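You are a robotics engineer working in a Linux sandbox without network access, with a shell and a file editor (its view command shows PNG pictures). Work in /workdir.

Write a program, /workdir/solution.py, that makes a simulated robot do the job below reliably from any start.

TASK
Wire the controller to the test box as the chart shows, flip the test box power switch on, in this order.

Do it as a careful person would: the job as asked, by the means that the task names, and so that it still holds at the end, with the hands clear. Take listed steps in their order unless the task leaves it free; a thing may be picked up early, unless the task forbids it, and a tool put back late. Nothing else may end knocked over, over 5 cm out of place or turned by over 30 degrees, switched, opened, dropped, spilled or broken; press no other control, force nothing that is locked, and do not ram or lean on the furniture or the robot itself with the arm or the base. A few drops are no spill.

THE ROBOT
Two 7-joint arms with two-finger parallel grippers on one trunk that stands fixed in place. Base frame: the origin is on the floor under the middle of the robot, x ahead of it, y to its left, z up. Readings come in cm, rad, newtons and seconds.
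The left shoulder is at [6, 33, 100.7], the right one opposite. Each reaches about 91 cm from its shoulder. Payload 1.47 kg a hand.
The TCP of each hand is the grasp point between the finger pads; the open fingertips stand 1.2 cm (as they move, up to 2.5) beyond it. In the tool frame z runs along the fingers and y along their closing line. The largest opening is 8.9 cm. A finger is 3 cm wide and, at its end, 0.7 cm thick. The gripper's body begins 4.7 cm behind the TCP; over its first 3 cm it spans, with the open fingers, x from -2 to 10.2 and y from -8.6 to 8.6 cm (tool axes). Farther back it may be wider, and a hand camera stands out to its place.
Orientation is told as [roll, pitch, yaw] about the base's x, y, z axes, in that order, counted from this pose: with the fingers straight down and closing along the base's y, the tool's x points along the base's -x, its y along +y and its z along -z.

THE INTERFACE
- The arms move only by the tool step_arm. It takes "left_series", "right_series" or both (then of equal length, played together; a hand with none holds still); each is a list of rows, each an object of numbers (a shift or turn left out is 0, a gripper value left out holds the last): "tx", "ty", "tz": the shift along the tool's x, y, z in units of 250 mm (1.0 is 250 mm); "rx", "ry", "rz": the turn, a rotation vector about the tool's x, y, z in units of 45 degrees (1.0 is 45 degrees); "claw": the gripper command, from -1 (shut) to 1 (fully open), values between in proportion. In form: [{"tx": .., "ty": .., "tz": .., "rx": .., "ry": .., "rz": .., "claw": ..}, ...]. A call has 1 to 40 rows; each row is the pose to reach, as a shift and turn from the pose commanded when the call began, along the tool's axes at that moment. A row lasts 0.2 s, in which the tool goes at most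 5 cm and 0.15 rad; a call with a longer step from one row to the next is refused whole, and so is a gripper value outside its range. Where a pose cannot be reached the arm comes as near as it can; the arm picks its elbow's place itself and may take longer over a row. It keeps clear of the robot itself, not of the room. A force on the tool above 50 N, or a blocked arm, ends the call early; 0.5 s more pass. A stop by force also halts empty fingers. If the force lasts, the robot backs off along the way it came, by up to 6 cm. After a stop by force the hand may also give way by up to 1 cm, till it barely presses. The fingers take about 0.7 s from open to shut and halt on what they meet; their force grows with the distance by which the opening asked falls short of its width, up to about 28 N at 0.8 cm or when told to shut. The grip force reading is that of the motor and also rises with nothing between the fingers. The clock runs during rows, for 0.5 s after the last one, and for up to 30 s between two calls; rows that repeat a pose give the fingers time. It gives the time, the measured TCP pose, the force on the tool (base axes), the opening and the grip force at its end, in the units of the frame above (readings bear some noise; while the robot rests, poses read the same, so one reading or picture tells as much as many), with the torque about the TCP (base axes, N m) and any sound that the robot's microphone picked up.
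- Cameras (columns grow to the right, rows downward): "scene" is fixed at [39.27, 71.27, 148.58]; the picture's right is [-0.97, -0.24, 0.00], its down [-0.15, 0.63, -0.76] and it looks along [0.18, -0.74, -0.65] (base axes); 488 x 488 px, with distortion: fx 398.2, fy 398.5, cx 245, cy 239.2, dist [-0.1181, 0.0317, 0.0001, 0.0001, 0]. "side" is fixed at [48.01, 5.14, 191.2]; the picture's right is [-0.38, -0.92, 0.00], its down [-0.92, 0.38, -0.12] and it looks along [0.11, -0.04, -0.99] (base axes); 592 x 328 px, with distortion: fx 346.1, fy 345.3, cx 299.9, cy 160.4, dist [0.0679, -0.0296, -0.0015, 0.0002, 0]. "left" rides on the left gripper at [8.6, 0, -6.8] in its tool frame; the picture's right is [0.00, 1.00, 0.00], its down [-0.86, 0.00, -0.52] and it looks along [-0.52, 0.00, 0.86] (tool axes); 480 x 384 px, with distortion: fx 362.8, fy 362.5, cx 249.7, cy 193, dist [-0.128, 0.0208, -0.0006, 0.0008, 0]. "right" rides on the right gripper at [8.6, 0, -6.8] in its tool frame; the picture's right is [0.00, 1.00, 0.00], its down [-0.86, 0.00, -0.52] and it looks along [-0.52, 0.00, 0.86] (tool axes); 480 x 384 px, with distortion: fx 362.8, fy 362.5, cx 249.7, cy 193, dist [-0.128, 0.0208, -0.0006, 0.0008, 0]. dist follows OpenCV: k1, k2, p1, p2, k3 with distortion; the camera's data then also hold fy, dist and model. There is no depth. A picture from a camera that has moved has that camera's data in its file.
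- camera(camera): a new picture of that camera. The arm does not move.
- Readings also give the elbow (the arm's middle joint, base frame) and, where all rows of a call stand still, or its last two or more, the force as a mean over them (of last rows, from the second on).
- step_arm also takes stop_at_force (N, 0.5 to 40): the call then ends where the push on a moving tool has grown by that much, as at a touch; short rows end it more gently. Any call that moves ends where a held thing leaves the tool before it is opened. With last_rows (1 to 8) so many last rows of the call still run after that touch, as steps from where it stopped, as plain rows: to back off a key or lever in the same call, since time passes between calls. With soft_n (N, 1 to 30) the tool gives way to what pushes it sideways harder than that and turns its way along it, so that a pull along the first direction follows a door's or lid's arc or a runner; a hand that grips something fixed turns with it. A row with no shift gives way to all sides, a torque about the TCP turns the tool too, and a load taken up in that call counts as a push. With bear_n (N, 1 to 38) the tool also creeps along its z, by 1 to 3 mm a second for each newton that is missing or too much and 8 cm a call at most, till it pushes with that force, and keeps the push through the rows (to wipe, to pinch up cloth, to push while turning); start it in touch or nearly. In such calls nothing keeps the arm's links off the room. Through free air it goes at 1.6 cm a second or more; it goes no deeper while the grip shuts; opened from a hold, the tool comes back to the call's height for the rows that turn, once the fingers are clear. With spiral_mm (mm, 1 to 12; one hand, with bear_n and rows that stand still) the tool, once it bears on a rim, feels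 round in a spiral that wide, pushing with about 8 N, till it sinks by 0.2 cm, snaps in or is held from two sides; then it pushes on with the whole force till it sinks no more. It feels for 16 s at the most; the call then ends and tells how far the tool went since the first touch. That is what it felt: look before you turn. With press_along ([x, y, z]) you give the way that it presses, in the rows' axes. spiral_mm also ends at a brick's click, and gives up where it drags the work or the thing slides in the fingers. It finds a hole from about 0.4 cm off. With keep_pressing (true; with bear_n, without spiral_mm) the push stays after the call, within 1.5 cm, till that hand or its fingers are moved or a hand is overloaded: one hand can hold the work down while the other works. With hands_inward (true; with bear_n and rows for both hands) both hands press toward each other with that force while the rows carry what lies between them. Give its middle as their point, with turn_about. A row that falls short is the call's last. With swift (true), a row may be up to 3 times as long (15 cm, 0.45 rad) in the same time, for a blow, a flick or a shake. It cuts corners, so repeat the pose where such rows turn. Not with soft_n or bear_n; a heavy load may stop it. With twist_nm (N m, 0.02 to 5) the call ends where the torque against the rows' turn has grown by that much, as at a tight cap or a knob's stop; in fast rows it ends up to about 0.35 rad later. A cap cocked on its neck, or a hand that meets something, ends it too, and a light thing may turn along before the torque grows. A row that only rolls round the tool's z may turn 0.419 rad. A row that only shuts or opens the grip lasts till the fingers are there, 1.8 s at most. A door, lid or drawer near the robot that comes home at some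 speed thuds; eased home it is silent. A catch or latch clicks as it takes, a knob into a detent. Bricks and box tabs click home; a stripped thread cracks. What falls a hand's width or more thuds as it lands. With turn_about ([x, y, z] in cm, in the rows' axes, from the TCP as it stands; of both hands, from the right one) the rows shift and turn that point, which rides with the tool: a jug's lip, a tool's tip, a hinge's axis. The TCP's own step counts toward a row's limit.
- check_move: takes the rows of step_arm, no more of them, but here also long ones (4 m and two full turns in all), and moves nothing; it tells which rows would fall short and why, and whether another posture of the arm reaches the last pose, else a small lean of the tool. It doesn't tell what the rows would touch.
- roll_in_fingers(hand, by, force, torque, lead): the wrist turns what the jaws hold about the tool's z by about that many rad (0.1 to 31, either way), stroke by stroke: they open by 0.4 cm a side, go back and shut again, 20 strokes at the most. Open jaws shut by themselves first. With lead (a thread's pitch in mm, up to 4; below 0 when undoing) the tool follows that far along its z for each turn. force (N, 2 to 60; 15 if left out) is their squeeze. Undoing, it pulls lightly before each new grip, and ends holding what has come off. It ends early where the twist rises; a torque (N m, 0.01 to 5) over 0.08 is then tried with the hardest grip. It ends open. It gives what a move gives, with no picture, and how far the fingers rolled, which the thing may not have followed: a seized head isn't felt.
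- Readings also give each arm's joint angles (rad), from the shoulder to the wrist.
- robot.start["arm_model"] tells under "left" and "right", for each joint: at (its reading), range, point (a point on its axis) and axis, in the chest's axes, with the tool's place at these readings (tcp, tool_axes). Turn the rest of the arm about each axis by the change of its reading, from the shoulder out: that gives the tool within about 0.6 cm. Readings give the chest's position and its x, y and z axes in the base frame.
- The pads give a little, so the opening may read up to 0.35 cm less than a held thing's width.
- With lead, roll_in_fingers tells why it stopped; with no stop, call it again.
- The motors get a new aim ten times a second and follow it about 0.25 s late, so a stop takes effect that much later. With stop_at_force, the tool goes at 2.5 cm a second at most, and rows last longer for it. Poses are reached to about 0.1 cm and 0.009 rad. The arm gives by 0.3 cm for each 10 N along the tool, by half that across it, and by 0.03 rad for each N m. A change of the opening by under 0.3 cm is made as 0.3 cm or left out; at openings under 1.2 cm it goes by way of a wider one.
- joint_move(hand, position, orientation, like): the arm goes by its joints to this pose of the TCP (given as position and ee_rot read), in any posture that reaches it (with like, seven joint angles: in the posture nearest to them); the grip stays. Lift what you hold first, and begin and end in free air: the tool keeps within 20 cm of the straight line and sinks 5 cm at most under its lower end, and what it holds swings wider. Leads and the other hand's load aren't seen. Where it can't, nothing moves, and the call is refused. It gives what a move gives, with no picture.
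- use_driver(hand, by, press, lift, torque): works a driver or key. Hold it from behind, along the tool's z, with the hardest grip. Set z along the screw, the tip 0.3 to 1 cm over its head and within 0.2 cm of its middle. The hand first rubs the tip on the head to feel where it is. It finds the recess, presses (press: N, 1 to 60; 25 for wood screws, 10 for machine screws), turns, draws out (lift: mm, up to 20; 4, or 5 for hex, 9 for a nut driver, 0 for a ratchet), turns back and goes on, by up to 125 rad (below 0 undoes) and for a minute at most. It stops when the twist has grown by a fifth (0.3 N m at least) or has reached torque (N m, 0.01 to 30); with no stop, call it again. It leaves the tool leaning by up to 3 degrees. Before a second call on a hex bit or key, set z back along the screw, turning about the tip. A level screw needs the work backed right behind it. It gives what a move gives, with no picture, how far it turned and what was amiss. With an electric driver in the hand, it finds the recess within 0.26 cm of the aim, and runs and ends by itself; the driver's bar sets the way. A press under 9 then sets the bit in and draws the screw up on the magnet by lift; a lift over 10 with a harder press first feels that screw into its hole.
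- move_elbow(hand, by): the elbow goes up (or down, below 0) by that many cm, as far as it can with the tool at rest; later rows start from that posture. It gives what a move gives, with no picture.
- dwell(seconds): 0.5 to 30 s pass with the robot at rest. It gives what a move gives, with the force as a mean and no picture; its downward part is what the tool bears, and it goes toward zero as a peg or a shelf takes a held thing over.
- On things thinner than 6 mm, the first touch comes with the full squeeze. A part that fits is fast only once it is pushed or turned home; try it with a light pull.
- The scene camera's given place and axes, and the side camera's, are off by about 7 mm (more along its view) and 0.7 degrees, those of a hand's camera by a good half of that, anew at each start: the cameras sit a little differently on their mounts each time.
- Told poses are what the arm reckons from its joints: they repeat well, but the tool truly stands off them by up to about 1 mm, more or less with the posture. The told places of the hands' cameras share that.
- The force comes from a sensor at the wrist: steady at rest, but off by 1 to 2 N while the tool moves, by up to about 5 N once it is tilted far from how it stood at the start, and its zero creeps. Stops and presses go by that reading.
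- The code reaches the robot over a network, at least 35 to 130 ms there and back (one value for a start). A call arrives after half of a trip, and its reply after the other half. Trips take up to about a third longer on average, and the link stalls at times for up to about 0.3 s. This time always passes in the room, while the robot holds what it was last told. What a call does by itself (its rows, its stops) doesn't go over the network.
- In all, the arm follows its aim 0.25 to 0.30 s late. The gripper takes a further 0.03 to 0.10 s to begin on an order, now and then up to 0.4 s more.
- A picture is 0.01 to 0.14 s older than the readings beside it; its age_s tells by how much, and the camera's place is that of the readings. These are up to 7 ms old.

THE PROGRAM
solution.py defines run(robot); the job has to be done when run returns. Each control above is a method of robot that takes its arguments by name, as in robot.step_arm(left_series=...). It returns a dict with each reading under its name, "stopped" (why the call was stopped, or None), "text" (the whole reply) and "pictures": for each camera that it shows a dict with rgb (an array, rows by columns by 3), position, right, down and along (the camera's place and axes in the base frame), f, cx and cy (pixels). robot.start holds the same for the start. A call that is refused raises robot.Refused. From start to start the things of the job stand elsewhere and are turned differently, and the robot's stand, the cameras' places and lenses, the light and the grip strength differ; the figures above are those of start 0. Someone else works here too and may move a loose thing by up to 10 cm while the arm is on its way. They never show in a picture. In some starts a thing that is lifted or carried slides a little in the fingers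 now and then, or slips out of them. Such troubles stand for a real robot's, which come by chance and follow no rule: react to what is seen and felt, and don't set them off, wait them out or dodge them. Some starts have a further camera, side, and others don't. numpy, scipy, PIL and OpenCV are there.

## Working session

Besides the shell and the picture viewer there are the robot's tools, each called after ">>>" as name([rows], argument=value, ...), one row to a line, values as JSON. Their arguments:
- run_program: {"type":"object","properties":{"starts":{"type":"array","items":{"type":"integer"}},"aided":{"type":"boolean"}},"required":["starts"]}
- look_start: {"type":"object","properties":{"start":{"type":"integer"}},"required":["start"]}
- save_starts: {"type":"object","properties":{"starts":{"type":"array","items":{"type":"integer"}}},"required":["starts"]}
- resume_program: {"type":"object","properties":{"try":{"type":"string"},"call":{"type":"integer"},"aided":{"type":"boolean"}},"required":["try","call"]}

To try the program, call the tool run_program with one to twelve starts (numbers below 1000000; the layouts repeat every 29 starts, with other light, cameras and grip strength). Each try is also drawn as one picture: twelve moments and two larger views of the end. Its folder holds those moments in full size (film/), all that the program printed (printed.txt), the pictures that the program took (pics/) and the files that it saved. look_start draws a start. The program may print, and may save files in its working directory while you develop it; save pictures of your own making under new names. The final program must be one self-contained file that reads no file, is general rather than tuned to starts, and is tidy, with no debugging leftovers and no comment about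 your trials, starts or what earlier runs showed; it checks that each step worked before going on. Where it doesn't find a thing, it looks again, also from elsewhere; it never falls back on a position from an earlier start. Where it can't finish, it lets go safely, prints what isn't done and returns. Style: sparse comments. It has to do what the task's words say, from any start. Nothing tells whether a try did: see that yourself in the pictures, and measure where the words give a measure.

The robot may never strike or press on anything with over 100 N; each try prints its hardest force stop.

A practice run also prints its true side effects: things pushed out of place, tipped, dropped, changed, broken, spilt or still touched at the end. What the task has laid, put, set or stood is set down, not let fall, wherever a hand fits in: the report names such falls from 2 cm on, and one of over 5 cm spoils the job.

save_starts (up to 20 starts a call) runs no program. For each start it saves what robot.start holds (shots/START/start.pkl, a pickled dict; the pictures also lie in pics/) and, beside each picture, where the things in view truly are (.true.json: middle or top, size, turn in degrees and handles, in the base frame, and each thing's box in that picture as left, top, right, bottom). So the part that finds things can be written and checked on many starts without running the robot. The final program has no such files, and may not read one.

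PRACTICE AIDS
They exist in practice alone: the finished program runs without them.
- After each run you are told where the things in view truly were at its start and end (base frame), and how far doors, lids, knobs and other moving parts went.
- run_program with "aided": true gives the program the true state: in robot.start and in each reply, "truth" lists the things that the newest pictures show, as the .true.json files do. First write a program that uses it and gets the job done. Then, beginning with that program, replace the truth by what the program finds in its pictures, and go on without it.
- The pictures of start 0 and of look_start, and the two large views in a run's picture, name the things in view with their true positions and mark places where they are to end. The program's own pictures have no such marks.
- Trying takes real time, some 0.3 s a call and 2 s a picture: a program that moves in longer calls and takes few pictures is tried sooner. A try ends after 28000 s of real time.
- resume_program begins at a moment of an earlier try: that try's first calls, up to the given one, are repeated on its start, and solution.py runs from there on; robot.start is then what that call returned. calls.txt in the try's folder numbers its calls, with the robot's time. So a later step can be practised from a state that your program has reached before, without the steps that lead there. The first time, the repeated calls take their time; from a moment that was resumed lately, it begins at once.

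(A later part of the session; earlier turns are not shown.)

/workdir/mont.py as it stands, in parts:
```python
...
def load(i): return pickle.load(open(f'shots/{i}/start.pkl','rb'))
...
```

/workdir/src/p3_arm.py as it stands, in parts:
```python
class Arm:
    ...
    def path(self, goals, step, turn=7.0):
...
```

```bash
cd /workdir && cat src/p4_job.py
```

```text
@dataclass
class Grip:
    kind: str
    pose: Pose
    opening: float
    holding: tuple  # the range of openings in which it holds the plug and nothing else
    cost: float


# Distance, then yaw, lean and roll of the left hand; mirrored for the right.
BOX_VIEWS = [(30, (10, 15, 0)), (24, (55, 20, 0)), (22, (25, 15, -25)), (20, (5, 35, 0)),
             (22, (0, 15, 22)), (24, (0, -5, 0)), (18, (0, 10, 0))]
SEAT_VIEWS = [(24, (0, -5, 0)), (23, (40, 0, 0)), (22, (0, 0, 20)), (22, (10, 25, -10))]
# Camera before the boxes, outward of the gap between them and above the bench; yaw.
BENCH_VIEWS = [(12, 22, 35, 90), (8, 28, 33, 5), (12, 8, 33, 90), (10, 14, 28, 10), (8, 40, 35, 90),
               (22, 26, 35, 60), (12, -8, 35, 90)]
HOVER = 7.5
CARRY_FORCE = 7
MOST_TRIES = 8


class Job:
    def __init__(self, robot):
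        self.robot = robot
        self.arms = {hand: Arm(robot, hand) for hand in SIDE}
        self.boxes = {}
        self.seated = {hand: set() for hand in SIDE}
        self.tries, self.replugged = Counter(), Counter()
        self.bench_view, self.lying = None, []
        self.switched_on = False

    def run(self):
        self.locate_boxes()
        for arm in self.arms.values():
            self.feel_bench(arm)
        for _ in range(4):
            self.tries.clear()
            while any([self.serve(arm) for arm in self.arms.values()]):
                pass
            if all([self.inspect(arm) for arm in self.arms.values()]):
                break
        else:
            raise GiveUp("the wiring could not be finished")
        self.switch_on(self.arms["right"])

    # Finding the boxes

    def locate_boxes(self):
        pictures = self.robot.start["pictures"]
        views = {hand: View(pictures[hand], np.zeros(6)) for hand in SIDE if hand in pictures}
        for arm in self.arms.values():
            self.park(arm)
        for hand, arm in self.arms.items():
            for view in itertools.chain([views[h] for h in (hand, OTHER[hand]) if h in views], self.sweep(arm)):
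                box = find_box(view, hand)
                if box and self.calibrate(arm, box):
                    break
            else:
                raise GiveUp(f"the {BOX_NAME[hand]} was not found")
            self.park(arm)

    def park(self, arm):
        if arm.aim.origin[2] < 92:
            arm.rise(92 - arm.aim.origin[2])
        arm.move(Pose([40, 42 * arm.side, 104], (30 * arm.side, 0, 0)))

    def sweep(self, arm):
        for lean, outward in itertools.product((10, -10), (15, 35, -5)):
            arm.move(Pose([35, outward * arm.side, 108], (5 * arm.side, lean, 0)), opening=FULL_OPENING)
            yield arm.look_past_fingers()

    def calibrate(self, arm, box):
        """Sight the box from several sides to fix both its place and the hand camera's."""
        arm.move(Pose(box.outer([-16, 8 * arm.side, 22]), (30 * arm.side, 0, 0)))
        arm.swing_elbow_out()
        sightings = []
        for distance, angles in BOX_VIEWS:
            view = arm.look_at(box.origin, distance, angles)
            if not sightings:
                box = find_box(view, arm.hand)
                if box is None:
                    return False
            sightings.append((view, measure_rings(view, box, 0.9)))
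            box, arm.mount = adjust(sightings, box, arm.mount)
        #> log_box(arm, box, sightings)
        if sum(len(rings) for _, rings in sightings) < 2.5 * len(sightings):
            arm.mount = np.zeros(6)
            return False
        self.boxes[arm.hand] = box
        return True

    def feel_bench(self, arm):
        """Touch a clear part of the bench, since a grip that is a little too high misses the plug."""
        box = self.boxes[arm.hand]
        self.go_above_bench(arm, *BENCH_VIEWS[0])
        self.bench_view = self.look_at_bench(arm)
        spot = self.free_spot(arm, None, box.origin) - BODY_RADIUS * UP
        pose = Pose.placing([0, 0, SHUT_REACH], spot, (box.yaw + 90 * arm.side, 0, 0))
        arm.turn_to(pose.angles)
        arm.move(pose.shifted(HOVER * UP), opening=0)
        heights = []
        for aside in (-1.2 * box.inward, 1.2 * box.inward):
            if arm.move(pose.shifted(aside + 1.2 * UP), step=1, stop_at_force=5):
                arm.move(pose.shifted(aside - 0.7 * UP), step=0.07, stop_at_force=3)
                heights.append(arm.tool.origin[2] - pose.origin[2])
            arm.rise(2)
        #> log("TOUCH", arm.hand, spot, np.array(heights), np.array(heights) + box.bench)
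        arm.height_error = min(heights + [0.35]) if heights else 0.0
        arm.rise(HOVER)
        self.go_above_bench(arm, *BENCH_VIEWS[0])

    # Finding and choosing a plug

    def outward(self, arm, point):
        gap = np.mean([box.origin for box in self.boxes.values()], axis=0)
        return arm.side * (point - gap) @ self.boxes[arm.hand].axes[:, 1]

    def go_above_bench(self, arm, before, outward, height, yaw):
        box = self.boxes[arm.hand]
        eye = box.outer([-before, arm.side * (outward - self.outward(arm, box.origin)), height - SOCKET_HEIGHT])
        arm.move(Pose.placing(CAMERA, eye, (arm.side * yaw, -20, 0)), opening=FULL_OPENING)

    def look_at_bench(self, arm):
        view = arm.look_past_fingers()
        for box in self.boxes.values():
            view.hide(box.corners())
        return view

    def lying_plugs(self, arm, view, colour, around, radius):
        seats = view.project([box.seated(colour, gap).middle for box in self.boxes.values() for gap in (0, 0.7, 1.4)])
        return [plug for plug in find_plugs(view, colour, self.boxes[arm.hand].bench, around, radius)
                if np.linalg.norm(view.project(plug.middle) - seats, axis=1).min() > 18]

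    def survey(self, arm, wanted):
        """This hand's end of each wanted lead, from the first viewpoint that shows any."""
        for number, place in enumerate(BENCH_VIEWS):
            if number == 2:
                self.park(self.arms[OTHER[arm.hand]])
            self.go_above_bench(arm, *place)
            view = self.bench_view = self.look_at_bench(arm)
            view.keep_to_bench()
            below = view.on_level(view.centre, self.boxes[arm.hand].bench)[0]
            self.lying = [plug for colour in COLOURS for plug in self.lying_plugs(arm, view, colour, below, 26)]
            ends = []
            for colour in wanted:
                mine = [p for p in self.lying if p.colour == colour
                        and (self.outward(arm, p.middle) > 0 or colour in self.seated[OTHER[arm.hand]])]
                if mine:
                    ends.append(max(mine, key=lambda p: min(p.score, 0.65) + 0.002 * self.outward(arm, p.middle)))
            #> log_plugs("survey", arm, self.lying)
            if ends:
                return ends
        return []

    def is_cramped(self, arm, plug):
        """Whether the box, or leads that will be plugged into it, keep the fingers from this plug."""
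        seats = [(arm.hand, colour) for colour in COLOURS if colour != plug.colour]
        return self.clearance(next(self.grips(arm, plug, self.bench_view)), seats) < 0.35

    def choose(self, arm, candidates, ends):
        """The plug that is easiest to take and whose lead will least cover those still lying."""
        box = self.boxes[arm.hand]
        socket = {p.colour: self.outward(arm, box.socket(p.colour)) for p in ends}
        place = {p.colour: self.outward(arm, p.middle) for p in ends}

        def covering(order):
            return sum(2 * ramp(socket[a] + 7 - place[b], 0, 10) + 0.1 * (socket[a] > socket[b])
                       for a, b in itertools.combinations(order, 2))

        def cost(plug):
            grip = self.plan_grip(arm, plug, self.bench_view)
            rest = itertools.permutations(c for c in socket if c != plug.colour)
            return (min(covering((plug.colour, *order)) for order in rest) + 1.5 * self.tries[arm.hand, plug.colour]
                    + (0.3 * grip.cost if grip else 5) + 3 * max(0.7 - plug.score, 0))

        return min(candidates, key=cost)

    # Gripping

    def clearance(self, grip, seats):
        points = grip.pose.outer(gripper_points(grip.opening))
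        return min([box.distance(points).min() for box in self.boxes.values()]
                   + [self.boxes[hand].lane_distance(colour, points).min() for hand, colour in seats])

    def grips(self, arm, plug, view):
        """Grips across the body that serve for plugging in, and others that only serve to shift the plug."""
        box, yaw = self.boxes[arm.hand], heading(plug.axis)
        foreign = view.others(plug.colour)

        def pose(along, height, turn, lean, forward=0.0):
            point = plug.at(along) + (height + arm.height_error - BODY_RADIUS) * UP
            return Pose.placing([-forward, 0, FINGER_REACH], point, (wrapped(yaw + turn, arm.middle_yaw), lean, 0))

        def across(kind, along, turn, lean, opening, cost):
            swept = grid(np.linspace(-1.6, 1.6, 9), np.linspace(-1.9, 1.9, 20), [2.5])
            crowding = view.sample(foreign, pose(along, 0.3, turn, 0).outer(swept)).mean()
            height = 0.44 if crowding > 0.015 else 0.24
            holding = (0.1, 1.8) if kind == "drag" else (1.1, 1.345 if crowding > 0.06 else 1.5)
            return Grip(kind, pose(along, height, turn, lean), opening, holding, cost + 8 * crowding)

        lean = 6 if arm.stretch(box.socket(plug.colour) - 2.5 * box.inward) > 0 else 2
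        for opening, cost in ((2.3, 0), (1.9, 0.5)):
            for along, extra in ((-0.55, 0), (-0.9, 0.4)):
                yield across("plug", along, 0, lean, opening, cost + extra)
        for turn, lean, forward in itertools.product((-90, 90, -97, -83, 97, 83), (4, 8, 12, 16), (0, 0.5, 0.9, -0.7)):
            cost = 3 + 0.15 * abs(abs(turn) - 90) + 0.04 * lean + abs(forward) + 1.5 * (direction(yaw + turn) @ box.inward < 0)
            yield Grip("pinch", pose(0, 0.85, turn, lean, forward), 4.0, (2.7, 3.6), cost)
        for along, turn in itertools.product((0, -2.2, 2.2, -3.4), (0, 180)):
            yield across("drag", along, turn, 0, 2.1, 4 + 0.5 * abs(along))

    def plan_grip(self, arm, plug, view):
        neighbours = [p for p in self.lying if np.linalg.norm(p.middle - plug.middle) < 9 and p.colour != plug.colour]
        seats = [(hand, colour) for hand in SIDE for colour in self.seated[hand]]
        options = []
        for grip in self.grips(arm, plug, view):
            points = grip.pose.outer(gripper_points(grip.opening))
            grip.cost += sum(12 * ramp(0.15 - p.distance(points).min(), 0, 0.5) for p in neighbours)
            grip.cost += 1.2 * self.tries[arm.hand, plug.colour, grip.kind]
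            options.append(grip)
        for grip in sorted(options, key=lambda g: g.cost):
            yaw = arm.side * grip.pose.angles[0]
            if self.clearance(grip, seats) < (0.12 if grip.kind == "pinch" else 0.35) or yaw > 285:
                continue
            if yaw > 0 or arm.can_reach(grip.pose):
                return grip
        return None

    def pick(self, arm, plug):
        """Close in on a plug, following it if it has moved, and grip it; the grip used, or None."""
        grip = self.plan_grip(arm, plug, self.bench_view)
        if grip:
            arm.turn_to(grip.pose.angles)
        for _ in range(4):
            if grip is None:
                return None
            hover = grip.pose.shifted(HOVER * UP)
            if arm.aim.origin[2] < hover.origin[2] + 4:
                arm.rise(5)
            arm.move(hover.shifted(4 * UP), hover, opening=grip.opening)
            view = self.look_at_bench(arm)
            found = self.lying_plugs(arm, view, plug.colour, plug.middle, 13)
            #> log_plugs("hover " + grip.kind, arm, found)
            if not found:
                return None
            plug = found[0]
            grip = self.plan_grip(arm, plug, view)
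            if (grip and np.linalg.norm((grip.pose.origin - hover.origin)[:2]) < 1.5
                    and abs(grip.pose.angles[0] - hover.angles[0]) < 20):
                break
        else:
            return None
        #> log("grip", grip.kind, grip.pose.origin, grip.pose.angles, grip.opening, round(grip.cost, 2))
        self.tries[arm.hand, plug.colour, grip.kind] += 1
        arm.move(grip.pose.shifted(5 * UP), opening=grip.opening)
        if arm.move(grip.pose.shifted(UP), step=1, stop_at_force=5):
            if grip.kind == "pinch":
                arm.move(grip.pose.shifted(-0.4 * UP), step=0.1, stop_at_force=2)
            else:
                arm.move(grip.pose, step=0.2, stop_at_force=4)
        if arm.tool.origin[2] < grip.pose.origin[2] + (0.7 if grip.kind == "pinch" else 0.45):
            arm.grip(0)
            #> arm.look()
            low, high = grip.holding
            if low < arm.opening < high:
                arm.held = plug.within(arm.tool)
                self.tries[arm.hand, plug.colour, "plug"] = 0
                return grip
            if arm.opening > high:  # another lead is caught too, so try another kind of grip
                self.tries[arm.hand, plug.colour, grip.kind] += 2
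            arm.grip(grip.opening)
        arm.rise(HOVER)
        return None

    def way_out(self, arm, height):
        """Poses that lift the hand and draw it well clear of the boxes."""
        box = self.boxes[arm.hand]
        lifted = arm.aim.shifted(height * UP - 0.3 * box.inward)
        return [lifted, lifted.shifted(-max(7.5 + box.inner(lifted.origin)[0], 0) * box.inward)]

    def free_spot(self, arm, colour, near):
        box, view = self.boxes[arm.hand], self.bench_view
        spots = box.outer(grid(np.arange(-18, -9.5), arm.side * np.arange(0, 28), [BODY_RADIUS - SOCKET_HEIGHT]))
        patch = grid(np.linspace(-2.4, 2.4, 17), np.linspace(-4, 4, 9), [-0.4]) @ box.axes.T
        cost = 25 * (1 - view.sample("bench", spots[:, None] + patch).mean(1))
        cost += 0.12 * np.linalg.norm(spots - near, axis=1) + 0.15 * np.maximum(24 - self.outward(arm, spots), 0)
        if colour in self.seated[OTHER[arm.hand]]:
            anchor = self.boxes[OTHER[arm.hand]].socket(colour)
            cost += np.maximum(np.linalg.norm(spots - anchor, axis=1) - LEAD_SPAN, 0)
        return spots[cost.argmin()]

    def set_down(self, arm):
        """Lay the held plug on a clear part of the bench, pin outward."""
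        if arm.opening < 0.1:
            return self.let_go(arm)
        held, box = arm.held, self.boxes[arm.hand]
        here = arm.aim.outer(held.middle)
        height = max(box.bench + 2.8 - here[2], 0)
        turn = wrapped(box.yaw + 90 * arm.side - heading(arm.aim.axes @ held.axis))
        yaw = arm.side * np.clip(arm.side * (arm.aim.angles[0] + turn), 0, 270)
        goal = Pose.placing(held.middle, self.free_spot(arm, held.colour, here), (yaw, *arm.aim.angles[1:]))
        path = self.way_out(arm, height)
        above = goal.shifted((path[-1].origin[2] - goal.origin[2]) * UP)
        #> log("set down", goal.origin, goal.angles)
        arm.move(*path, above, step=1.5, stop_at_force=CARRY_FORCE)
        arm.move(arm.aim.shifted((goal.origin[2] + 0.1 - arm.aim.origin[2]) * UP), step=0.3, stop_at_force=3)
        #> arm.look()
        self.let_go(arm)

    def let_go(self, arm):
        arm.grip(max(arm.opening + 0.9, 2.2))
        arm.held = None
        arm.move(arm.aim.shifted(HOVER * UP - 0.3 * self.boxes[arm.hand].inward), step=1.5)

    # Plugging in

    def facing_socket(self, arm, gap, above=0.0):
        """The pose with the held pin at a gap before its socket, as level as the box allows."""
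        held, box = arm.held, self.boxes[arm.hand]
        tip, socket = held.at(PIN_TIP), box.socket(held.colour)
        level = np.degrees(held.tipping())
        least = 2 if arm.stretch(socket - 2.5 * box.inward) > 0 else -10
        for lean in np.arange(max(level, least), level + 4.5):
            home = Pose.placing(tip, socket + (PIN_TIP - BODY_HALF) * box.inward, (box.yaw, lean, 0))
            if box.distance(home.outer(gripper_points(2 * BODY_RADIUS))).min() > 0.05:
                return Pose.placing(tip, socket - gap * box.inward + above * UP, home.angles)
        return None

    def push_home(self, arm):
        box, tip = self.boxes[arm.hand], arm.held.at(PIN_TIP)
        if arm.press(tip, box.inward, 3, bear_n=32, spiral_mm=4):
            return True
        entered = arm.opening > 1 and box.inner(arm.tool.outer(tip))[0] > 0.3
        return entered and arm.press(tip, box.inward, 15, bear_n=38)

    def insert(self, arm):
        box, colour = self.boxes[arm.hand], arm.held.colour
        arm.held.middle[1], arm.held.axis[1] = 0, 0
        # Coming from well back draws the slack of the lead behind the plug.
        path = self.way_out(arm, 6) + [self.facing_socket(arm, 12, 3)]
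        for _ in range(3):
            waiting = self.facing_socket(arm, 5, 2)
            if waiting is None or not arm.move(*path, waiting, step=2, stop_at_force=CARRY_FORCE) or arm.opening < 1:
                return False
            seen = find_held(arm.look(), arm.tool, arm.held)
            #> log_held(arm, seen)
            if seen.score > 0.42:
                arm.held = seen
            elif self.tries[arm.hand, colour] < 2:
                return False
            if self.facing_socket(arm, 0) is None:
                return False
            arm.move(self.facing_socket(arm, 2.5, 0.3), self.facing_socket(arm, 0.5), step=1, stop_at_force=6)
            #> arm.look(); log_aim(arm, box)
            if self.push_home(arm):
                return True
            #> arm.look(); log_aim(arm, box)
            arm.move(arm.aim.shifted(-3.5 * box.inward), step=0.5)
            path = []
        return False

    def plug_in(self, arm):
        if self.insert(arm):
            self.seated[arm.hand].add(arm.held.colour)
            self.let_go(arm)
        else:
            self.set_down(arm)

    def serve(self, arm):
        """Deal with one more plug on this hand's side; False when there is nothing left to try."""
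        hand = arm.hand
        wanted = [c for c in COLOURS if c not in self.seated[hand] and self.tries[hand, c] < MOST_TRIES]
        ends = self.survey(arm, wanted) if wanted else []
        if ends:
            cramped = [p for p in ends if self.is_cramped(arm, p)]
            plug = self.choose(arm, cramped or ends, ends)
            #> log("== chosen", hand, plug.colour, [p.colour for p in cramped])
            grip = self.pick(arm, plug)
            to_plug_in = grip and grip.kind == "plug" and len(cramped) < 2
            if to_plug_in:
                self.plug_in(arm)
            elif grip:
                self.set_down(arm)
            elif cramped and (self.tries[hand, plug.colour] >= 2 or not self.plan_grip(arm, plug, self.bench_view)):
                self.make_room(arm, plug)
            self.tries[hand, plug.colour] += 0.3 if grip and not to_plug_in else 1
            #> log("== result", hand, plug.colour, grip and (grip.kind if to_plug_in else "shift-" + grip.kind), plug.colour in self.seated[hand])
        self.go_above_bench(arm, *BENCH_VIEWS[0])
        return bool(ends)

    def inspect(self, arm):
        """Check every socket of this hand's box by sight, and plug in anew what stands out of it."""
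        box = self.boxes[arm.hand]
        best = dict.fromkeys(COLOURS, (0.0, 0.0))
        slack = {colour: 0.17 if self.replugged[arm.hand, colour] < 2 else 0.4 for colour in COLOURS}
        for distance, angles in SEAT_VIEWS:
            view = arm.look_at(box.origin - 2 * box.inward, distance, angles)
            best = {colour: max(best[colour], seen) for colour, seen in find_all_seated(view, box).items()}
            #> log("seats", arm.hand, *[np.round(best[c], 2) for c in COLOURS])
            if all(score > 0.5 and gap < slack[colour] for colour, (score, gap) in best.items()):
                break
        gaps = {colour: gap for colour, (score, gap) in best.items() if score > 0.35}
        loose = [colour for colour, gap in gaps.items() if gap >= slack[colour]]
        self.seated[arm.hand] = set(gaps) - set(loose)
        for colour in loose:
            self.replugged[arm.hand, colour] += 1
            if self.unplug(arm, box.seated(colour, gaps[colour])):
                self.plug_in(arm)
        self.go_above_bench(arm, *BENCH_VIEWS[0])
        return len(gaps) == len(COLOURS) and not loose

    def unplug(self, arm, plug):
        """Draw a plug out of its socket and keep hold of it."""
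        #> log("== unplug", arm.hand, plug.colour)
        lean = 6 if arm.stretch(plug.middle - plug.axis) > 0 else 2
        pose = Pose.placing([0, 0, 2.1], plug.at(-0.7) + arm.height_error * UP, (self.boxes[arm.hand].yaw, lean, 0))
        self.go_above_bench(arm, *BENCH_VIEWS[0])
        arm.turn_to(pose.angles)
        arm.move(pose.shifted(HOVER * UP - 3 * plug.axis), pose.shifted(4 * UP), opening=2.3)
        if arm.move(pose, step=0.5, stop_at_force=4):
            arm.grip(0)
            if 1.1 < arm.opening < 1.5:
                arm.held = plug.within(arm.tool)
                arm.move(arm.aim.shifted(-3.5 * plug.axis), step=0.15, stop_at_force=40)
                self.seated[arm.hand].discard(plug.colour)
                return True
        self.let_go(arm)
        return False

    def make_room(self, arm, plug):
        """Take out the lead that most hems in a lying plug."""
        box = self.boxes[arm.hand]
        gaps = {colour: box.lane_distance(colour, plug.middle) for colour in self.seated[arm.hand]}
        if gaps and min(gaps.values()) < 5 and self.unplug(arm, box.seated(min(gaps, key=gaps.get))):
            self.set_down(arm)

    # Switching on

    def switch_on(self, arm):
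        box = self.boxes[arm.hand]
        bar = box.outer(KNOB_TOP - 0.7 * UP)
        tilt = np.clip(2.3 * arm.stretch(bar), 0, 20)
        leaning = turned(np.cross(bar - arm.shoulder, UP), tilt)
        fork = 1.3 + 1.3 * np.tan(np.radians(tilt))

        def astride(pointer):
            yaw = box.yaw + pointer - 180
            return Pose.placing([0, 0, 1.8], bar, angles_of(leaning @ attitude(yaw), yaw))

        pointer, standoff = 45, 9 * UP - 12 * box.inward
        arm.move(astride(pointer).shifted(standoff), opening=2.6)
        for _ in range(4):
            arm.move(astride(pointer).shifted(6 * UP))
            seen = find_pointer(arm.look(), box)
            #> log("pointer", seen, tilt)
            if seen is None:
                pointer = -pointer
                continue
            if seen < -39:
                self.switched_on = True
                break
            pointer = seen
            arm.move(astride(pointer).shifted(3 * UP))
            if arm.move(astride(pointer), step=0.5, stop_at_force=6):
                arm.grip(fork)
                play = np.degrees((fork - 0.85) / 3)
                arm.move(*map(astride, np.linspace(pointer, -45 - play - 2, 12)[1:]), turn=4, twist_nm=0.4)
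                arm.grip(2.6)
                pointer = -45
            arm.rise(6)
        arm.move(astride(pointer).shifted(standoff))
        if not self.switched_on:
            raise GiveUp("the switch did not go over")

    def withdraw(self):
        for arm in self.arms.values():
            if arm.held:
                self.set_down(arm)
            self.park(arm)

    def report(self):
        for hand in SIDE:
            for colour in COLOURS:
                if colour not in self.seated[hand]:
                    print(f"Not done: the {colour} lead is not plugged into the {BOX_NAME[hand]}.")
        if not self.switched_on:
            print("Not done: the test box is not switched on.")


def run(robot):
    job = Job(robot)
    try:
        job.run()
    except (GiveUp, robot.Refused) as reason:
        print(f"Stopping: {reason}.")
    job.withdraw()
    job.report()
```

```bash
cd /workdir && cat cal4.py && echo ------- && cat cal1.py | head -80 && python3 - <<'E'
import pickle
s=pickle.load(open('shots/0/start.pkl','rb')) if __import__('os').path.exists('shots/0/start.pkl') else None
import glob
print(glob.glob('shots/*')[:5])
s=pickle.load(open(glob.glob('shots/*/start.pkl')[0],'rb'))
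print(s.keys())
print(s['arm_model']['right'])
E
```

```text
from cal1 import *
RB=pickle.load(open('cal_b.pkl','rb'))
WORK={'pick':[-1.33,0.83,1.35,2.37,-1.15,0.96,-0.75],'insert':[-0.62,1.14,1.32,1.7,-1.2,1.26,-2.16],'switch':[-2.06,-0.62,2.12,1.62,.56,1.22,-.83]}
def tcp(h,q):
    m=M[h];p=np.array(m['tcp'])
    for i in range(6,-1,-1):
        p=Rotation.from_rotvec(np.array(m['axis'][i])*(q[i]-m['at'][i])).as_matrix()@(p-m['point'][i])+m['point'][i]
    return p+[0,0,100.7]
def run(r,views,jo=.003,sig=.15):
    h=r['h'];vs=[(mk(w['pic']),w['rings'],np.array(joints(h,w['q']))) for w in views]
    sp=np.r_[.35,.35,.45,.008,.008,.008,[jo]*7]
    def res(x):
        b=Box(h,x[13:16],x[16]);E=[]
        for v,rings,J in vs:
            t=J[:,0]*x[6:13,None]
            v.told=Frame(v.told0.origin+np.cross(t,v.told0.origin-J[:,1]).sum(0),Rotation.from_rotvec(t.sum(0)).as_matrix()@v.told0.axes);v.remount(x[:6])
            if rings: E.append((v.project([b.socket(c) for c in rings])-np.array(list(rings.values()))).ravel())
        return np.r_[np.concatenate(E)/sig,x[:13]/sp]
    f=least_squares(res,np.r_[r['mount'],np.zeros(7),r['box'][0],r['box'][1]],x_scale=np.r_[sp,1,1,1,1])
    C=np.linalg.inv(f.jac.T@f.jac)*4
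    out=[]
    for k,q in WORK.items():
        J=np.array(joints(h,q));p=tcp(h,q)
        def g(x): return Box(h,x[13:16],x[16]).inner(p+np.cross(J[:,0]*x[6:13,None],p-J[:,1]).sum(0))-(p-r['true'])
        G=np.array([(g(f.x+1e-5*e)-g(f.x))/1e-5 for e in np.eye(17)]).T
        out.append(f"{k} {g(f.x)}±{np.sqrt(np.diag(G@C@G.T)).max():.2f}")
    return 'rms %.2f'%(f.fun[:-13].std()*sig),*out
for s,h in (('84','right'),('66','right'),('37','left'),('73','left')):
    a=[r for r in R if r['d'].endswith('start'+s) and r['h']==h][-1];b=[r for r in RB if r['d'].endswith('start'+s) and r['h']==h][0]
    print(s,h)
    for name,v in (('out7',b['views']),('in7',a['views']),('out7+in1',b['views']+a['views'][:1]),('out7+in3',b['views']+a['views'][:3]),('all',a['views']+b['views'])):
        print('  %-9s'%name,*run(b,v))
-------
import pickle,numpy as np,os,sys,glob
os.chdir('tmp'); sys.path.insert(0,'..')
from solution import *
os.chdir('..')
R=pickle.load(open('cal.pkl','rb'))
M=pickle.load(open(sorted(glob.glob('shots/*/start.pkl'))[0],'rb'))['arm_model']
def joints(h,q):
    m=M[h];T=np.eye(3);t=np.zeros(3);out=[]
    for i in range(7):
        a=T@np.array(m['axis'][i]);p=T@np.array(m['point'][i])+t
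        out.append((a,p+[0,0,100.7]))
        Q=Rotation.from_rotvec(a*(q[i]-m['at'][i])).as_matrix()
        T=Q@T;t=Q@(t-p)+p
    return out
def mk(p):
    v=View.__new__(View)
    axes=np.array([p["right"],p["down"],p["along"]],float).T
    v.told0=v.told=Frame(np.array(p["position"],float),Rotation.from_matrix(axes).as_matrix())
    v.f0=v.focal=np.array([p['f'],p['fy']]);v.c0=v.centre=np.array([p['cx'],p['cy']]);v.d0=v.dist=np.array(p['dist'],float)
    return v
def fit(r,lens=0,jo=0,sig=0.3,ts=0):
    h=r['h'];vs=[(mk(w['pic']),w['rings'],joints(h,w['q'])) for w in r['views']]
    sp=np.array([.35,.35,.45,.008,.008,.008])
    def res(x,raw=False):
        b=Box(h,x[6:9],x[9]);E=[]
        for k,(v,rings,J) in enumerate(vs):
            w=sum(a*d for (a,p),d in zip(J,x[14:21]*jo));s=sum(np.cross(a,v.told0.origin-p)*d for (a,p),d in zip(J,x[14:21]*jo))
            if ts: s=s+ts*x[21+3*k:24+3*k]
            v.told=Frame(v.told0.origin+s,Rotation.from_rotvec(w).as_matrix()@v.told0.axes)
            v.focal=v.f0*(1+.01*lens*x[10]);v.centre=v.c0+3*lens*x[11:13];v.dist=v.d0+[.01*lens*x[13],0,0,0,0]
            v.remount(x[:6])
            if rings: E.append((v.project([b.socket(c) for c in rings])-np.array(list(rings.values()))).ravel())
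        E=np.concatenate(E)
        return E if raw else np.r_[E/sig,x[:6]/sp,x[10:]]
    x0=np.r_[r['mount'],r['box'][0],r['box'][1],np.zeros(11+(21 if ts else 0))]
    f=least_squares(res,x0,x_scale=np.r_[sp,np.ones(len(x0)-6)],loss='soft_l1',f_scale=3)
    return f.x,res(f.x,True)
if __name__=='__main__':
  for r in R:
    if (r['d'],r['h']) not in [('020_start84','right'),('020_start68','right'),('020_start69','right'),('016_start37','left'),('020_start58','left'),('020_start73','left'),('020_start77','left'),('020_start64','left')]: continue
    print(r['d'],r['h'],'held',r['held'])
    for name,kw in (('plain',{}),('lens',dict(lens=1)),('joints',dict(jo=.002)),('shift',dict(ts=.07))):
        x,e=fit(r,**kw)
        print('   ',name,'rms %.2f'%e.std(),'box',x[6:9]-r['true'],'%.2f'%x[9],'mount',x[:3],np.degrees(x[3:6]),x[10:14] if name=='lens' else x[14:21]*2 if name=='joints' else '')
['shots/3', 'shots/23', 'shots/8', 'shots/5', 'shots/17']
dict_keys(['stopped', 'text', 't', 'left_position', 'left_ee_rot', 'left_contact_force', 'left_moment', 'left_opening', 'left_grip_force', 'left_joint angles', 'left_elbow', 'right_position', 'right_ee_rot', 'right_contact_force', 'right_moment', 'right_opening', 'right_grip_force', 'right_joint angles', 'right_elbow', 'chest position', 'chest axes', 'pictures', 'arm_model'])
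{'at': [1.21667, -0.60179, -0.45221, 1.79263, -0.26546, 1.89124, -2.39128], 'range': [[-3.05433, 3.05433], [-2.02458, 2.05949], [-3.05433, 3.05433], [-0.05236, 3.15905], [-3.05433, 3.05433], [-1.65806, 3.10669], [-3.05433, 3.05433]], 'point': [[6.0, -33.0, 0.0], [6.0, -33.0, 0.0], [0.25, -48.56, 24.15], [3.75, -45.7, 26.83], [27.16, -26.61, 44.73], [27.16, -26.61, 44.73], [32.74, -21.44, 35.03]], 'axis': [[0.0, 0.0, 1.0], [-0.938, 0.3467, 0.0], [-0.1963, -0.531, 0.8243], [-0.7188, 0.6497, 0.2473], [0.6938, 0.6475, 0.3154], [-0.6819, 0.7314, -0.0016], [0.0014, -0.0009, -1.0]], 'slides': [False, False, False, False, False, False, False], 'tcp': [32.76, -21.45, 20.05], 'tool_axes': [[-1.0, -0.0001, -0.0014], [-0.0001, 1.0, -0.0009], [0.0014, -0.0009, -1.0]]}
```

```bash
cd /workdir && ls runs | tail -30 && ls runs/023_start98 | head -20 && cat summ.py chk.py only_cal.py
```

```text
020_start70
020_start71
020_start73
020_start75
020_start77
020_start84
021_start37
021_start60
021_start66
021_start73
021_start77
021_start84
022_start37
022_start44
022_start66
022_start73
022_start75
022_start84
023_start87
023_start88
023_start89
023_start90
023_start91
023_start92
023_start93
023_start94
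023_start95
023_start96
023_start97
023_start98
calls.txt
film
film.png
log.txt
pics
printed.txt
solution.py
x_001_left_calibrate.pkl
x_002_left_calibrate.pkl
x_003_left_calibrate.pkl
x_004_left_calibrate.pkl
x_005_left_calibrate.pkl
x_006_left_calibrate.pkl
x_007_left_calibrate.pkl
x_008_right_calibrate.pkl
x_009_right_calibrate.pkl
x_010_right_calibrate.pkl
x_011_right_calibrate.pkl
x_012_right_calibrate.pkl
x_013_right_calibrate.pkl
import sys,re,glob
for d in sorted(sum([glob.glob(f'runs/{a}_start*') for a in sys.argv[1:]],[])):
    L=open(d+'/log.txt').read().split('\n');out=[];pic=0
    for l in L:
        m=re.match(r'   pic (\d+)',l)
        if m: pic=int(m[1])
        if l.startswith('== result'):
            w=l.split();out.append(f"{w[2][0]}{w[3][:3]}"+('' if w[5]=='True' else f"[{w[4]}@{pic}]"))
        if 'heard: pop' in l or 'thud' in l: out.append(f'POP@{pic}' if 'pop' in l else f'THUD@{pic}')
        if 'passed its limit' in l and 'SHORT' not in l or 'blocked' in l: out.append(f'HARD@{pic}')
        if l.startswith('== unplug'): out.append('UNPLUG-'+l.split()[3])
        if l.startswith('Traceback'): out.append('CRASH')
    print(d[5:],' '.join(out),'| seats',sum(l.startswith('seats') for l in L),'ptr',[l.split()[1][:5] for l in L if l.startswith('pointer')],'aims',sum(l.startswith('  HELD') for l in L))
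import sys,glob,re
for d in sorted(sum([glob.glob(f'runs/{a}_start*') for a in sys.argv[1:]],[])):
    L=open(d+'/log.txt').read()
    S=[[float(x) for x in re.findall(r'-?[\d.]+',l)] for l in L.split('\n') if l.startswith('seats')][-2:]
    print(d[5:],'minscore',min(min(s[0::2]) for s in S),'maxgap',max(max(s[1::2]) for s in S),'touch',re.findall(r'TOUCH.*?\] (\[.*?\])',L),open(d+'/printed.txt').read().strip()[:200])

def _only(self):
    self.locate_boxes()
    for arm in self.arms.values():
        self.feel_bench(arm)
Job.run = _only
Job.report = lambda self: None
```

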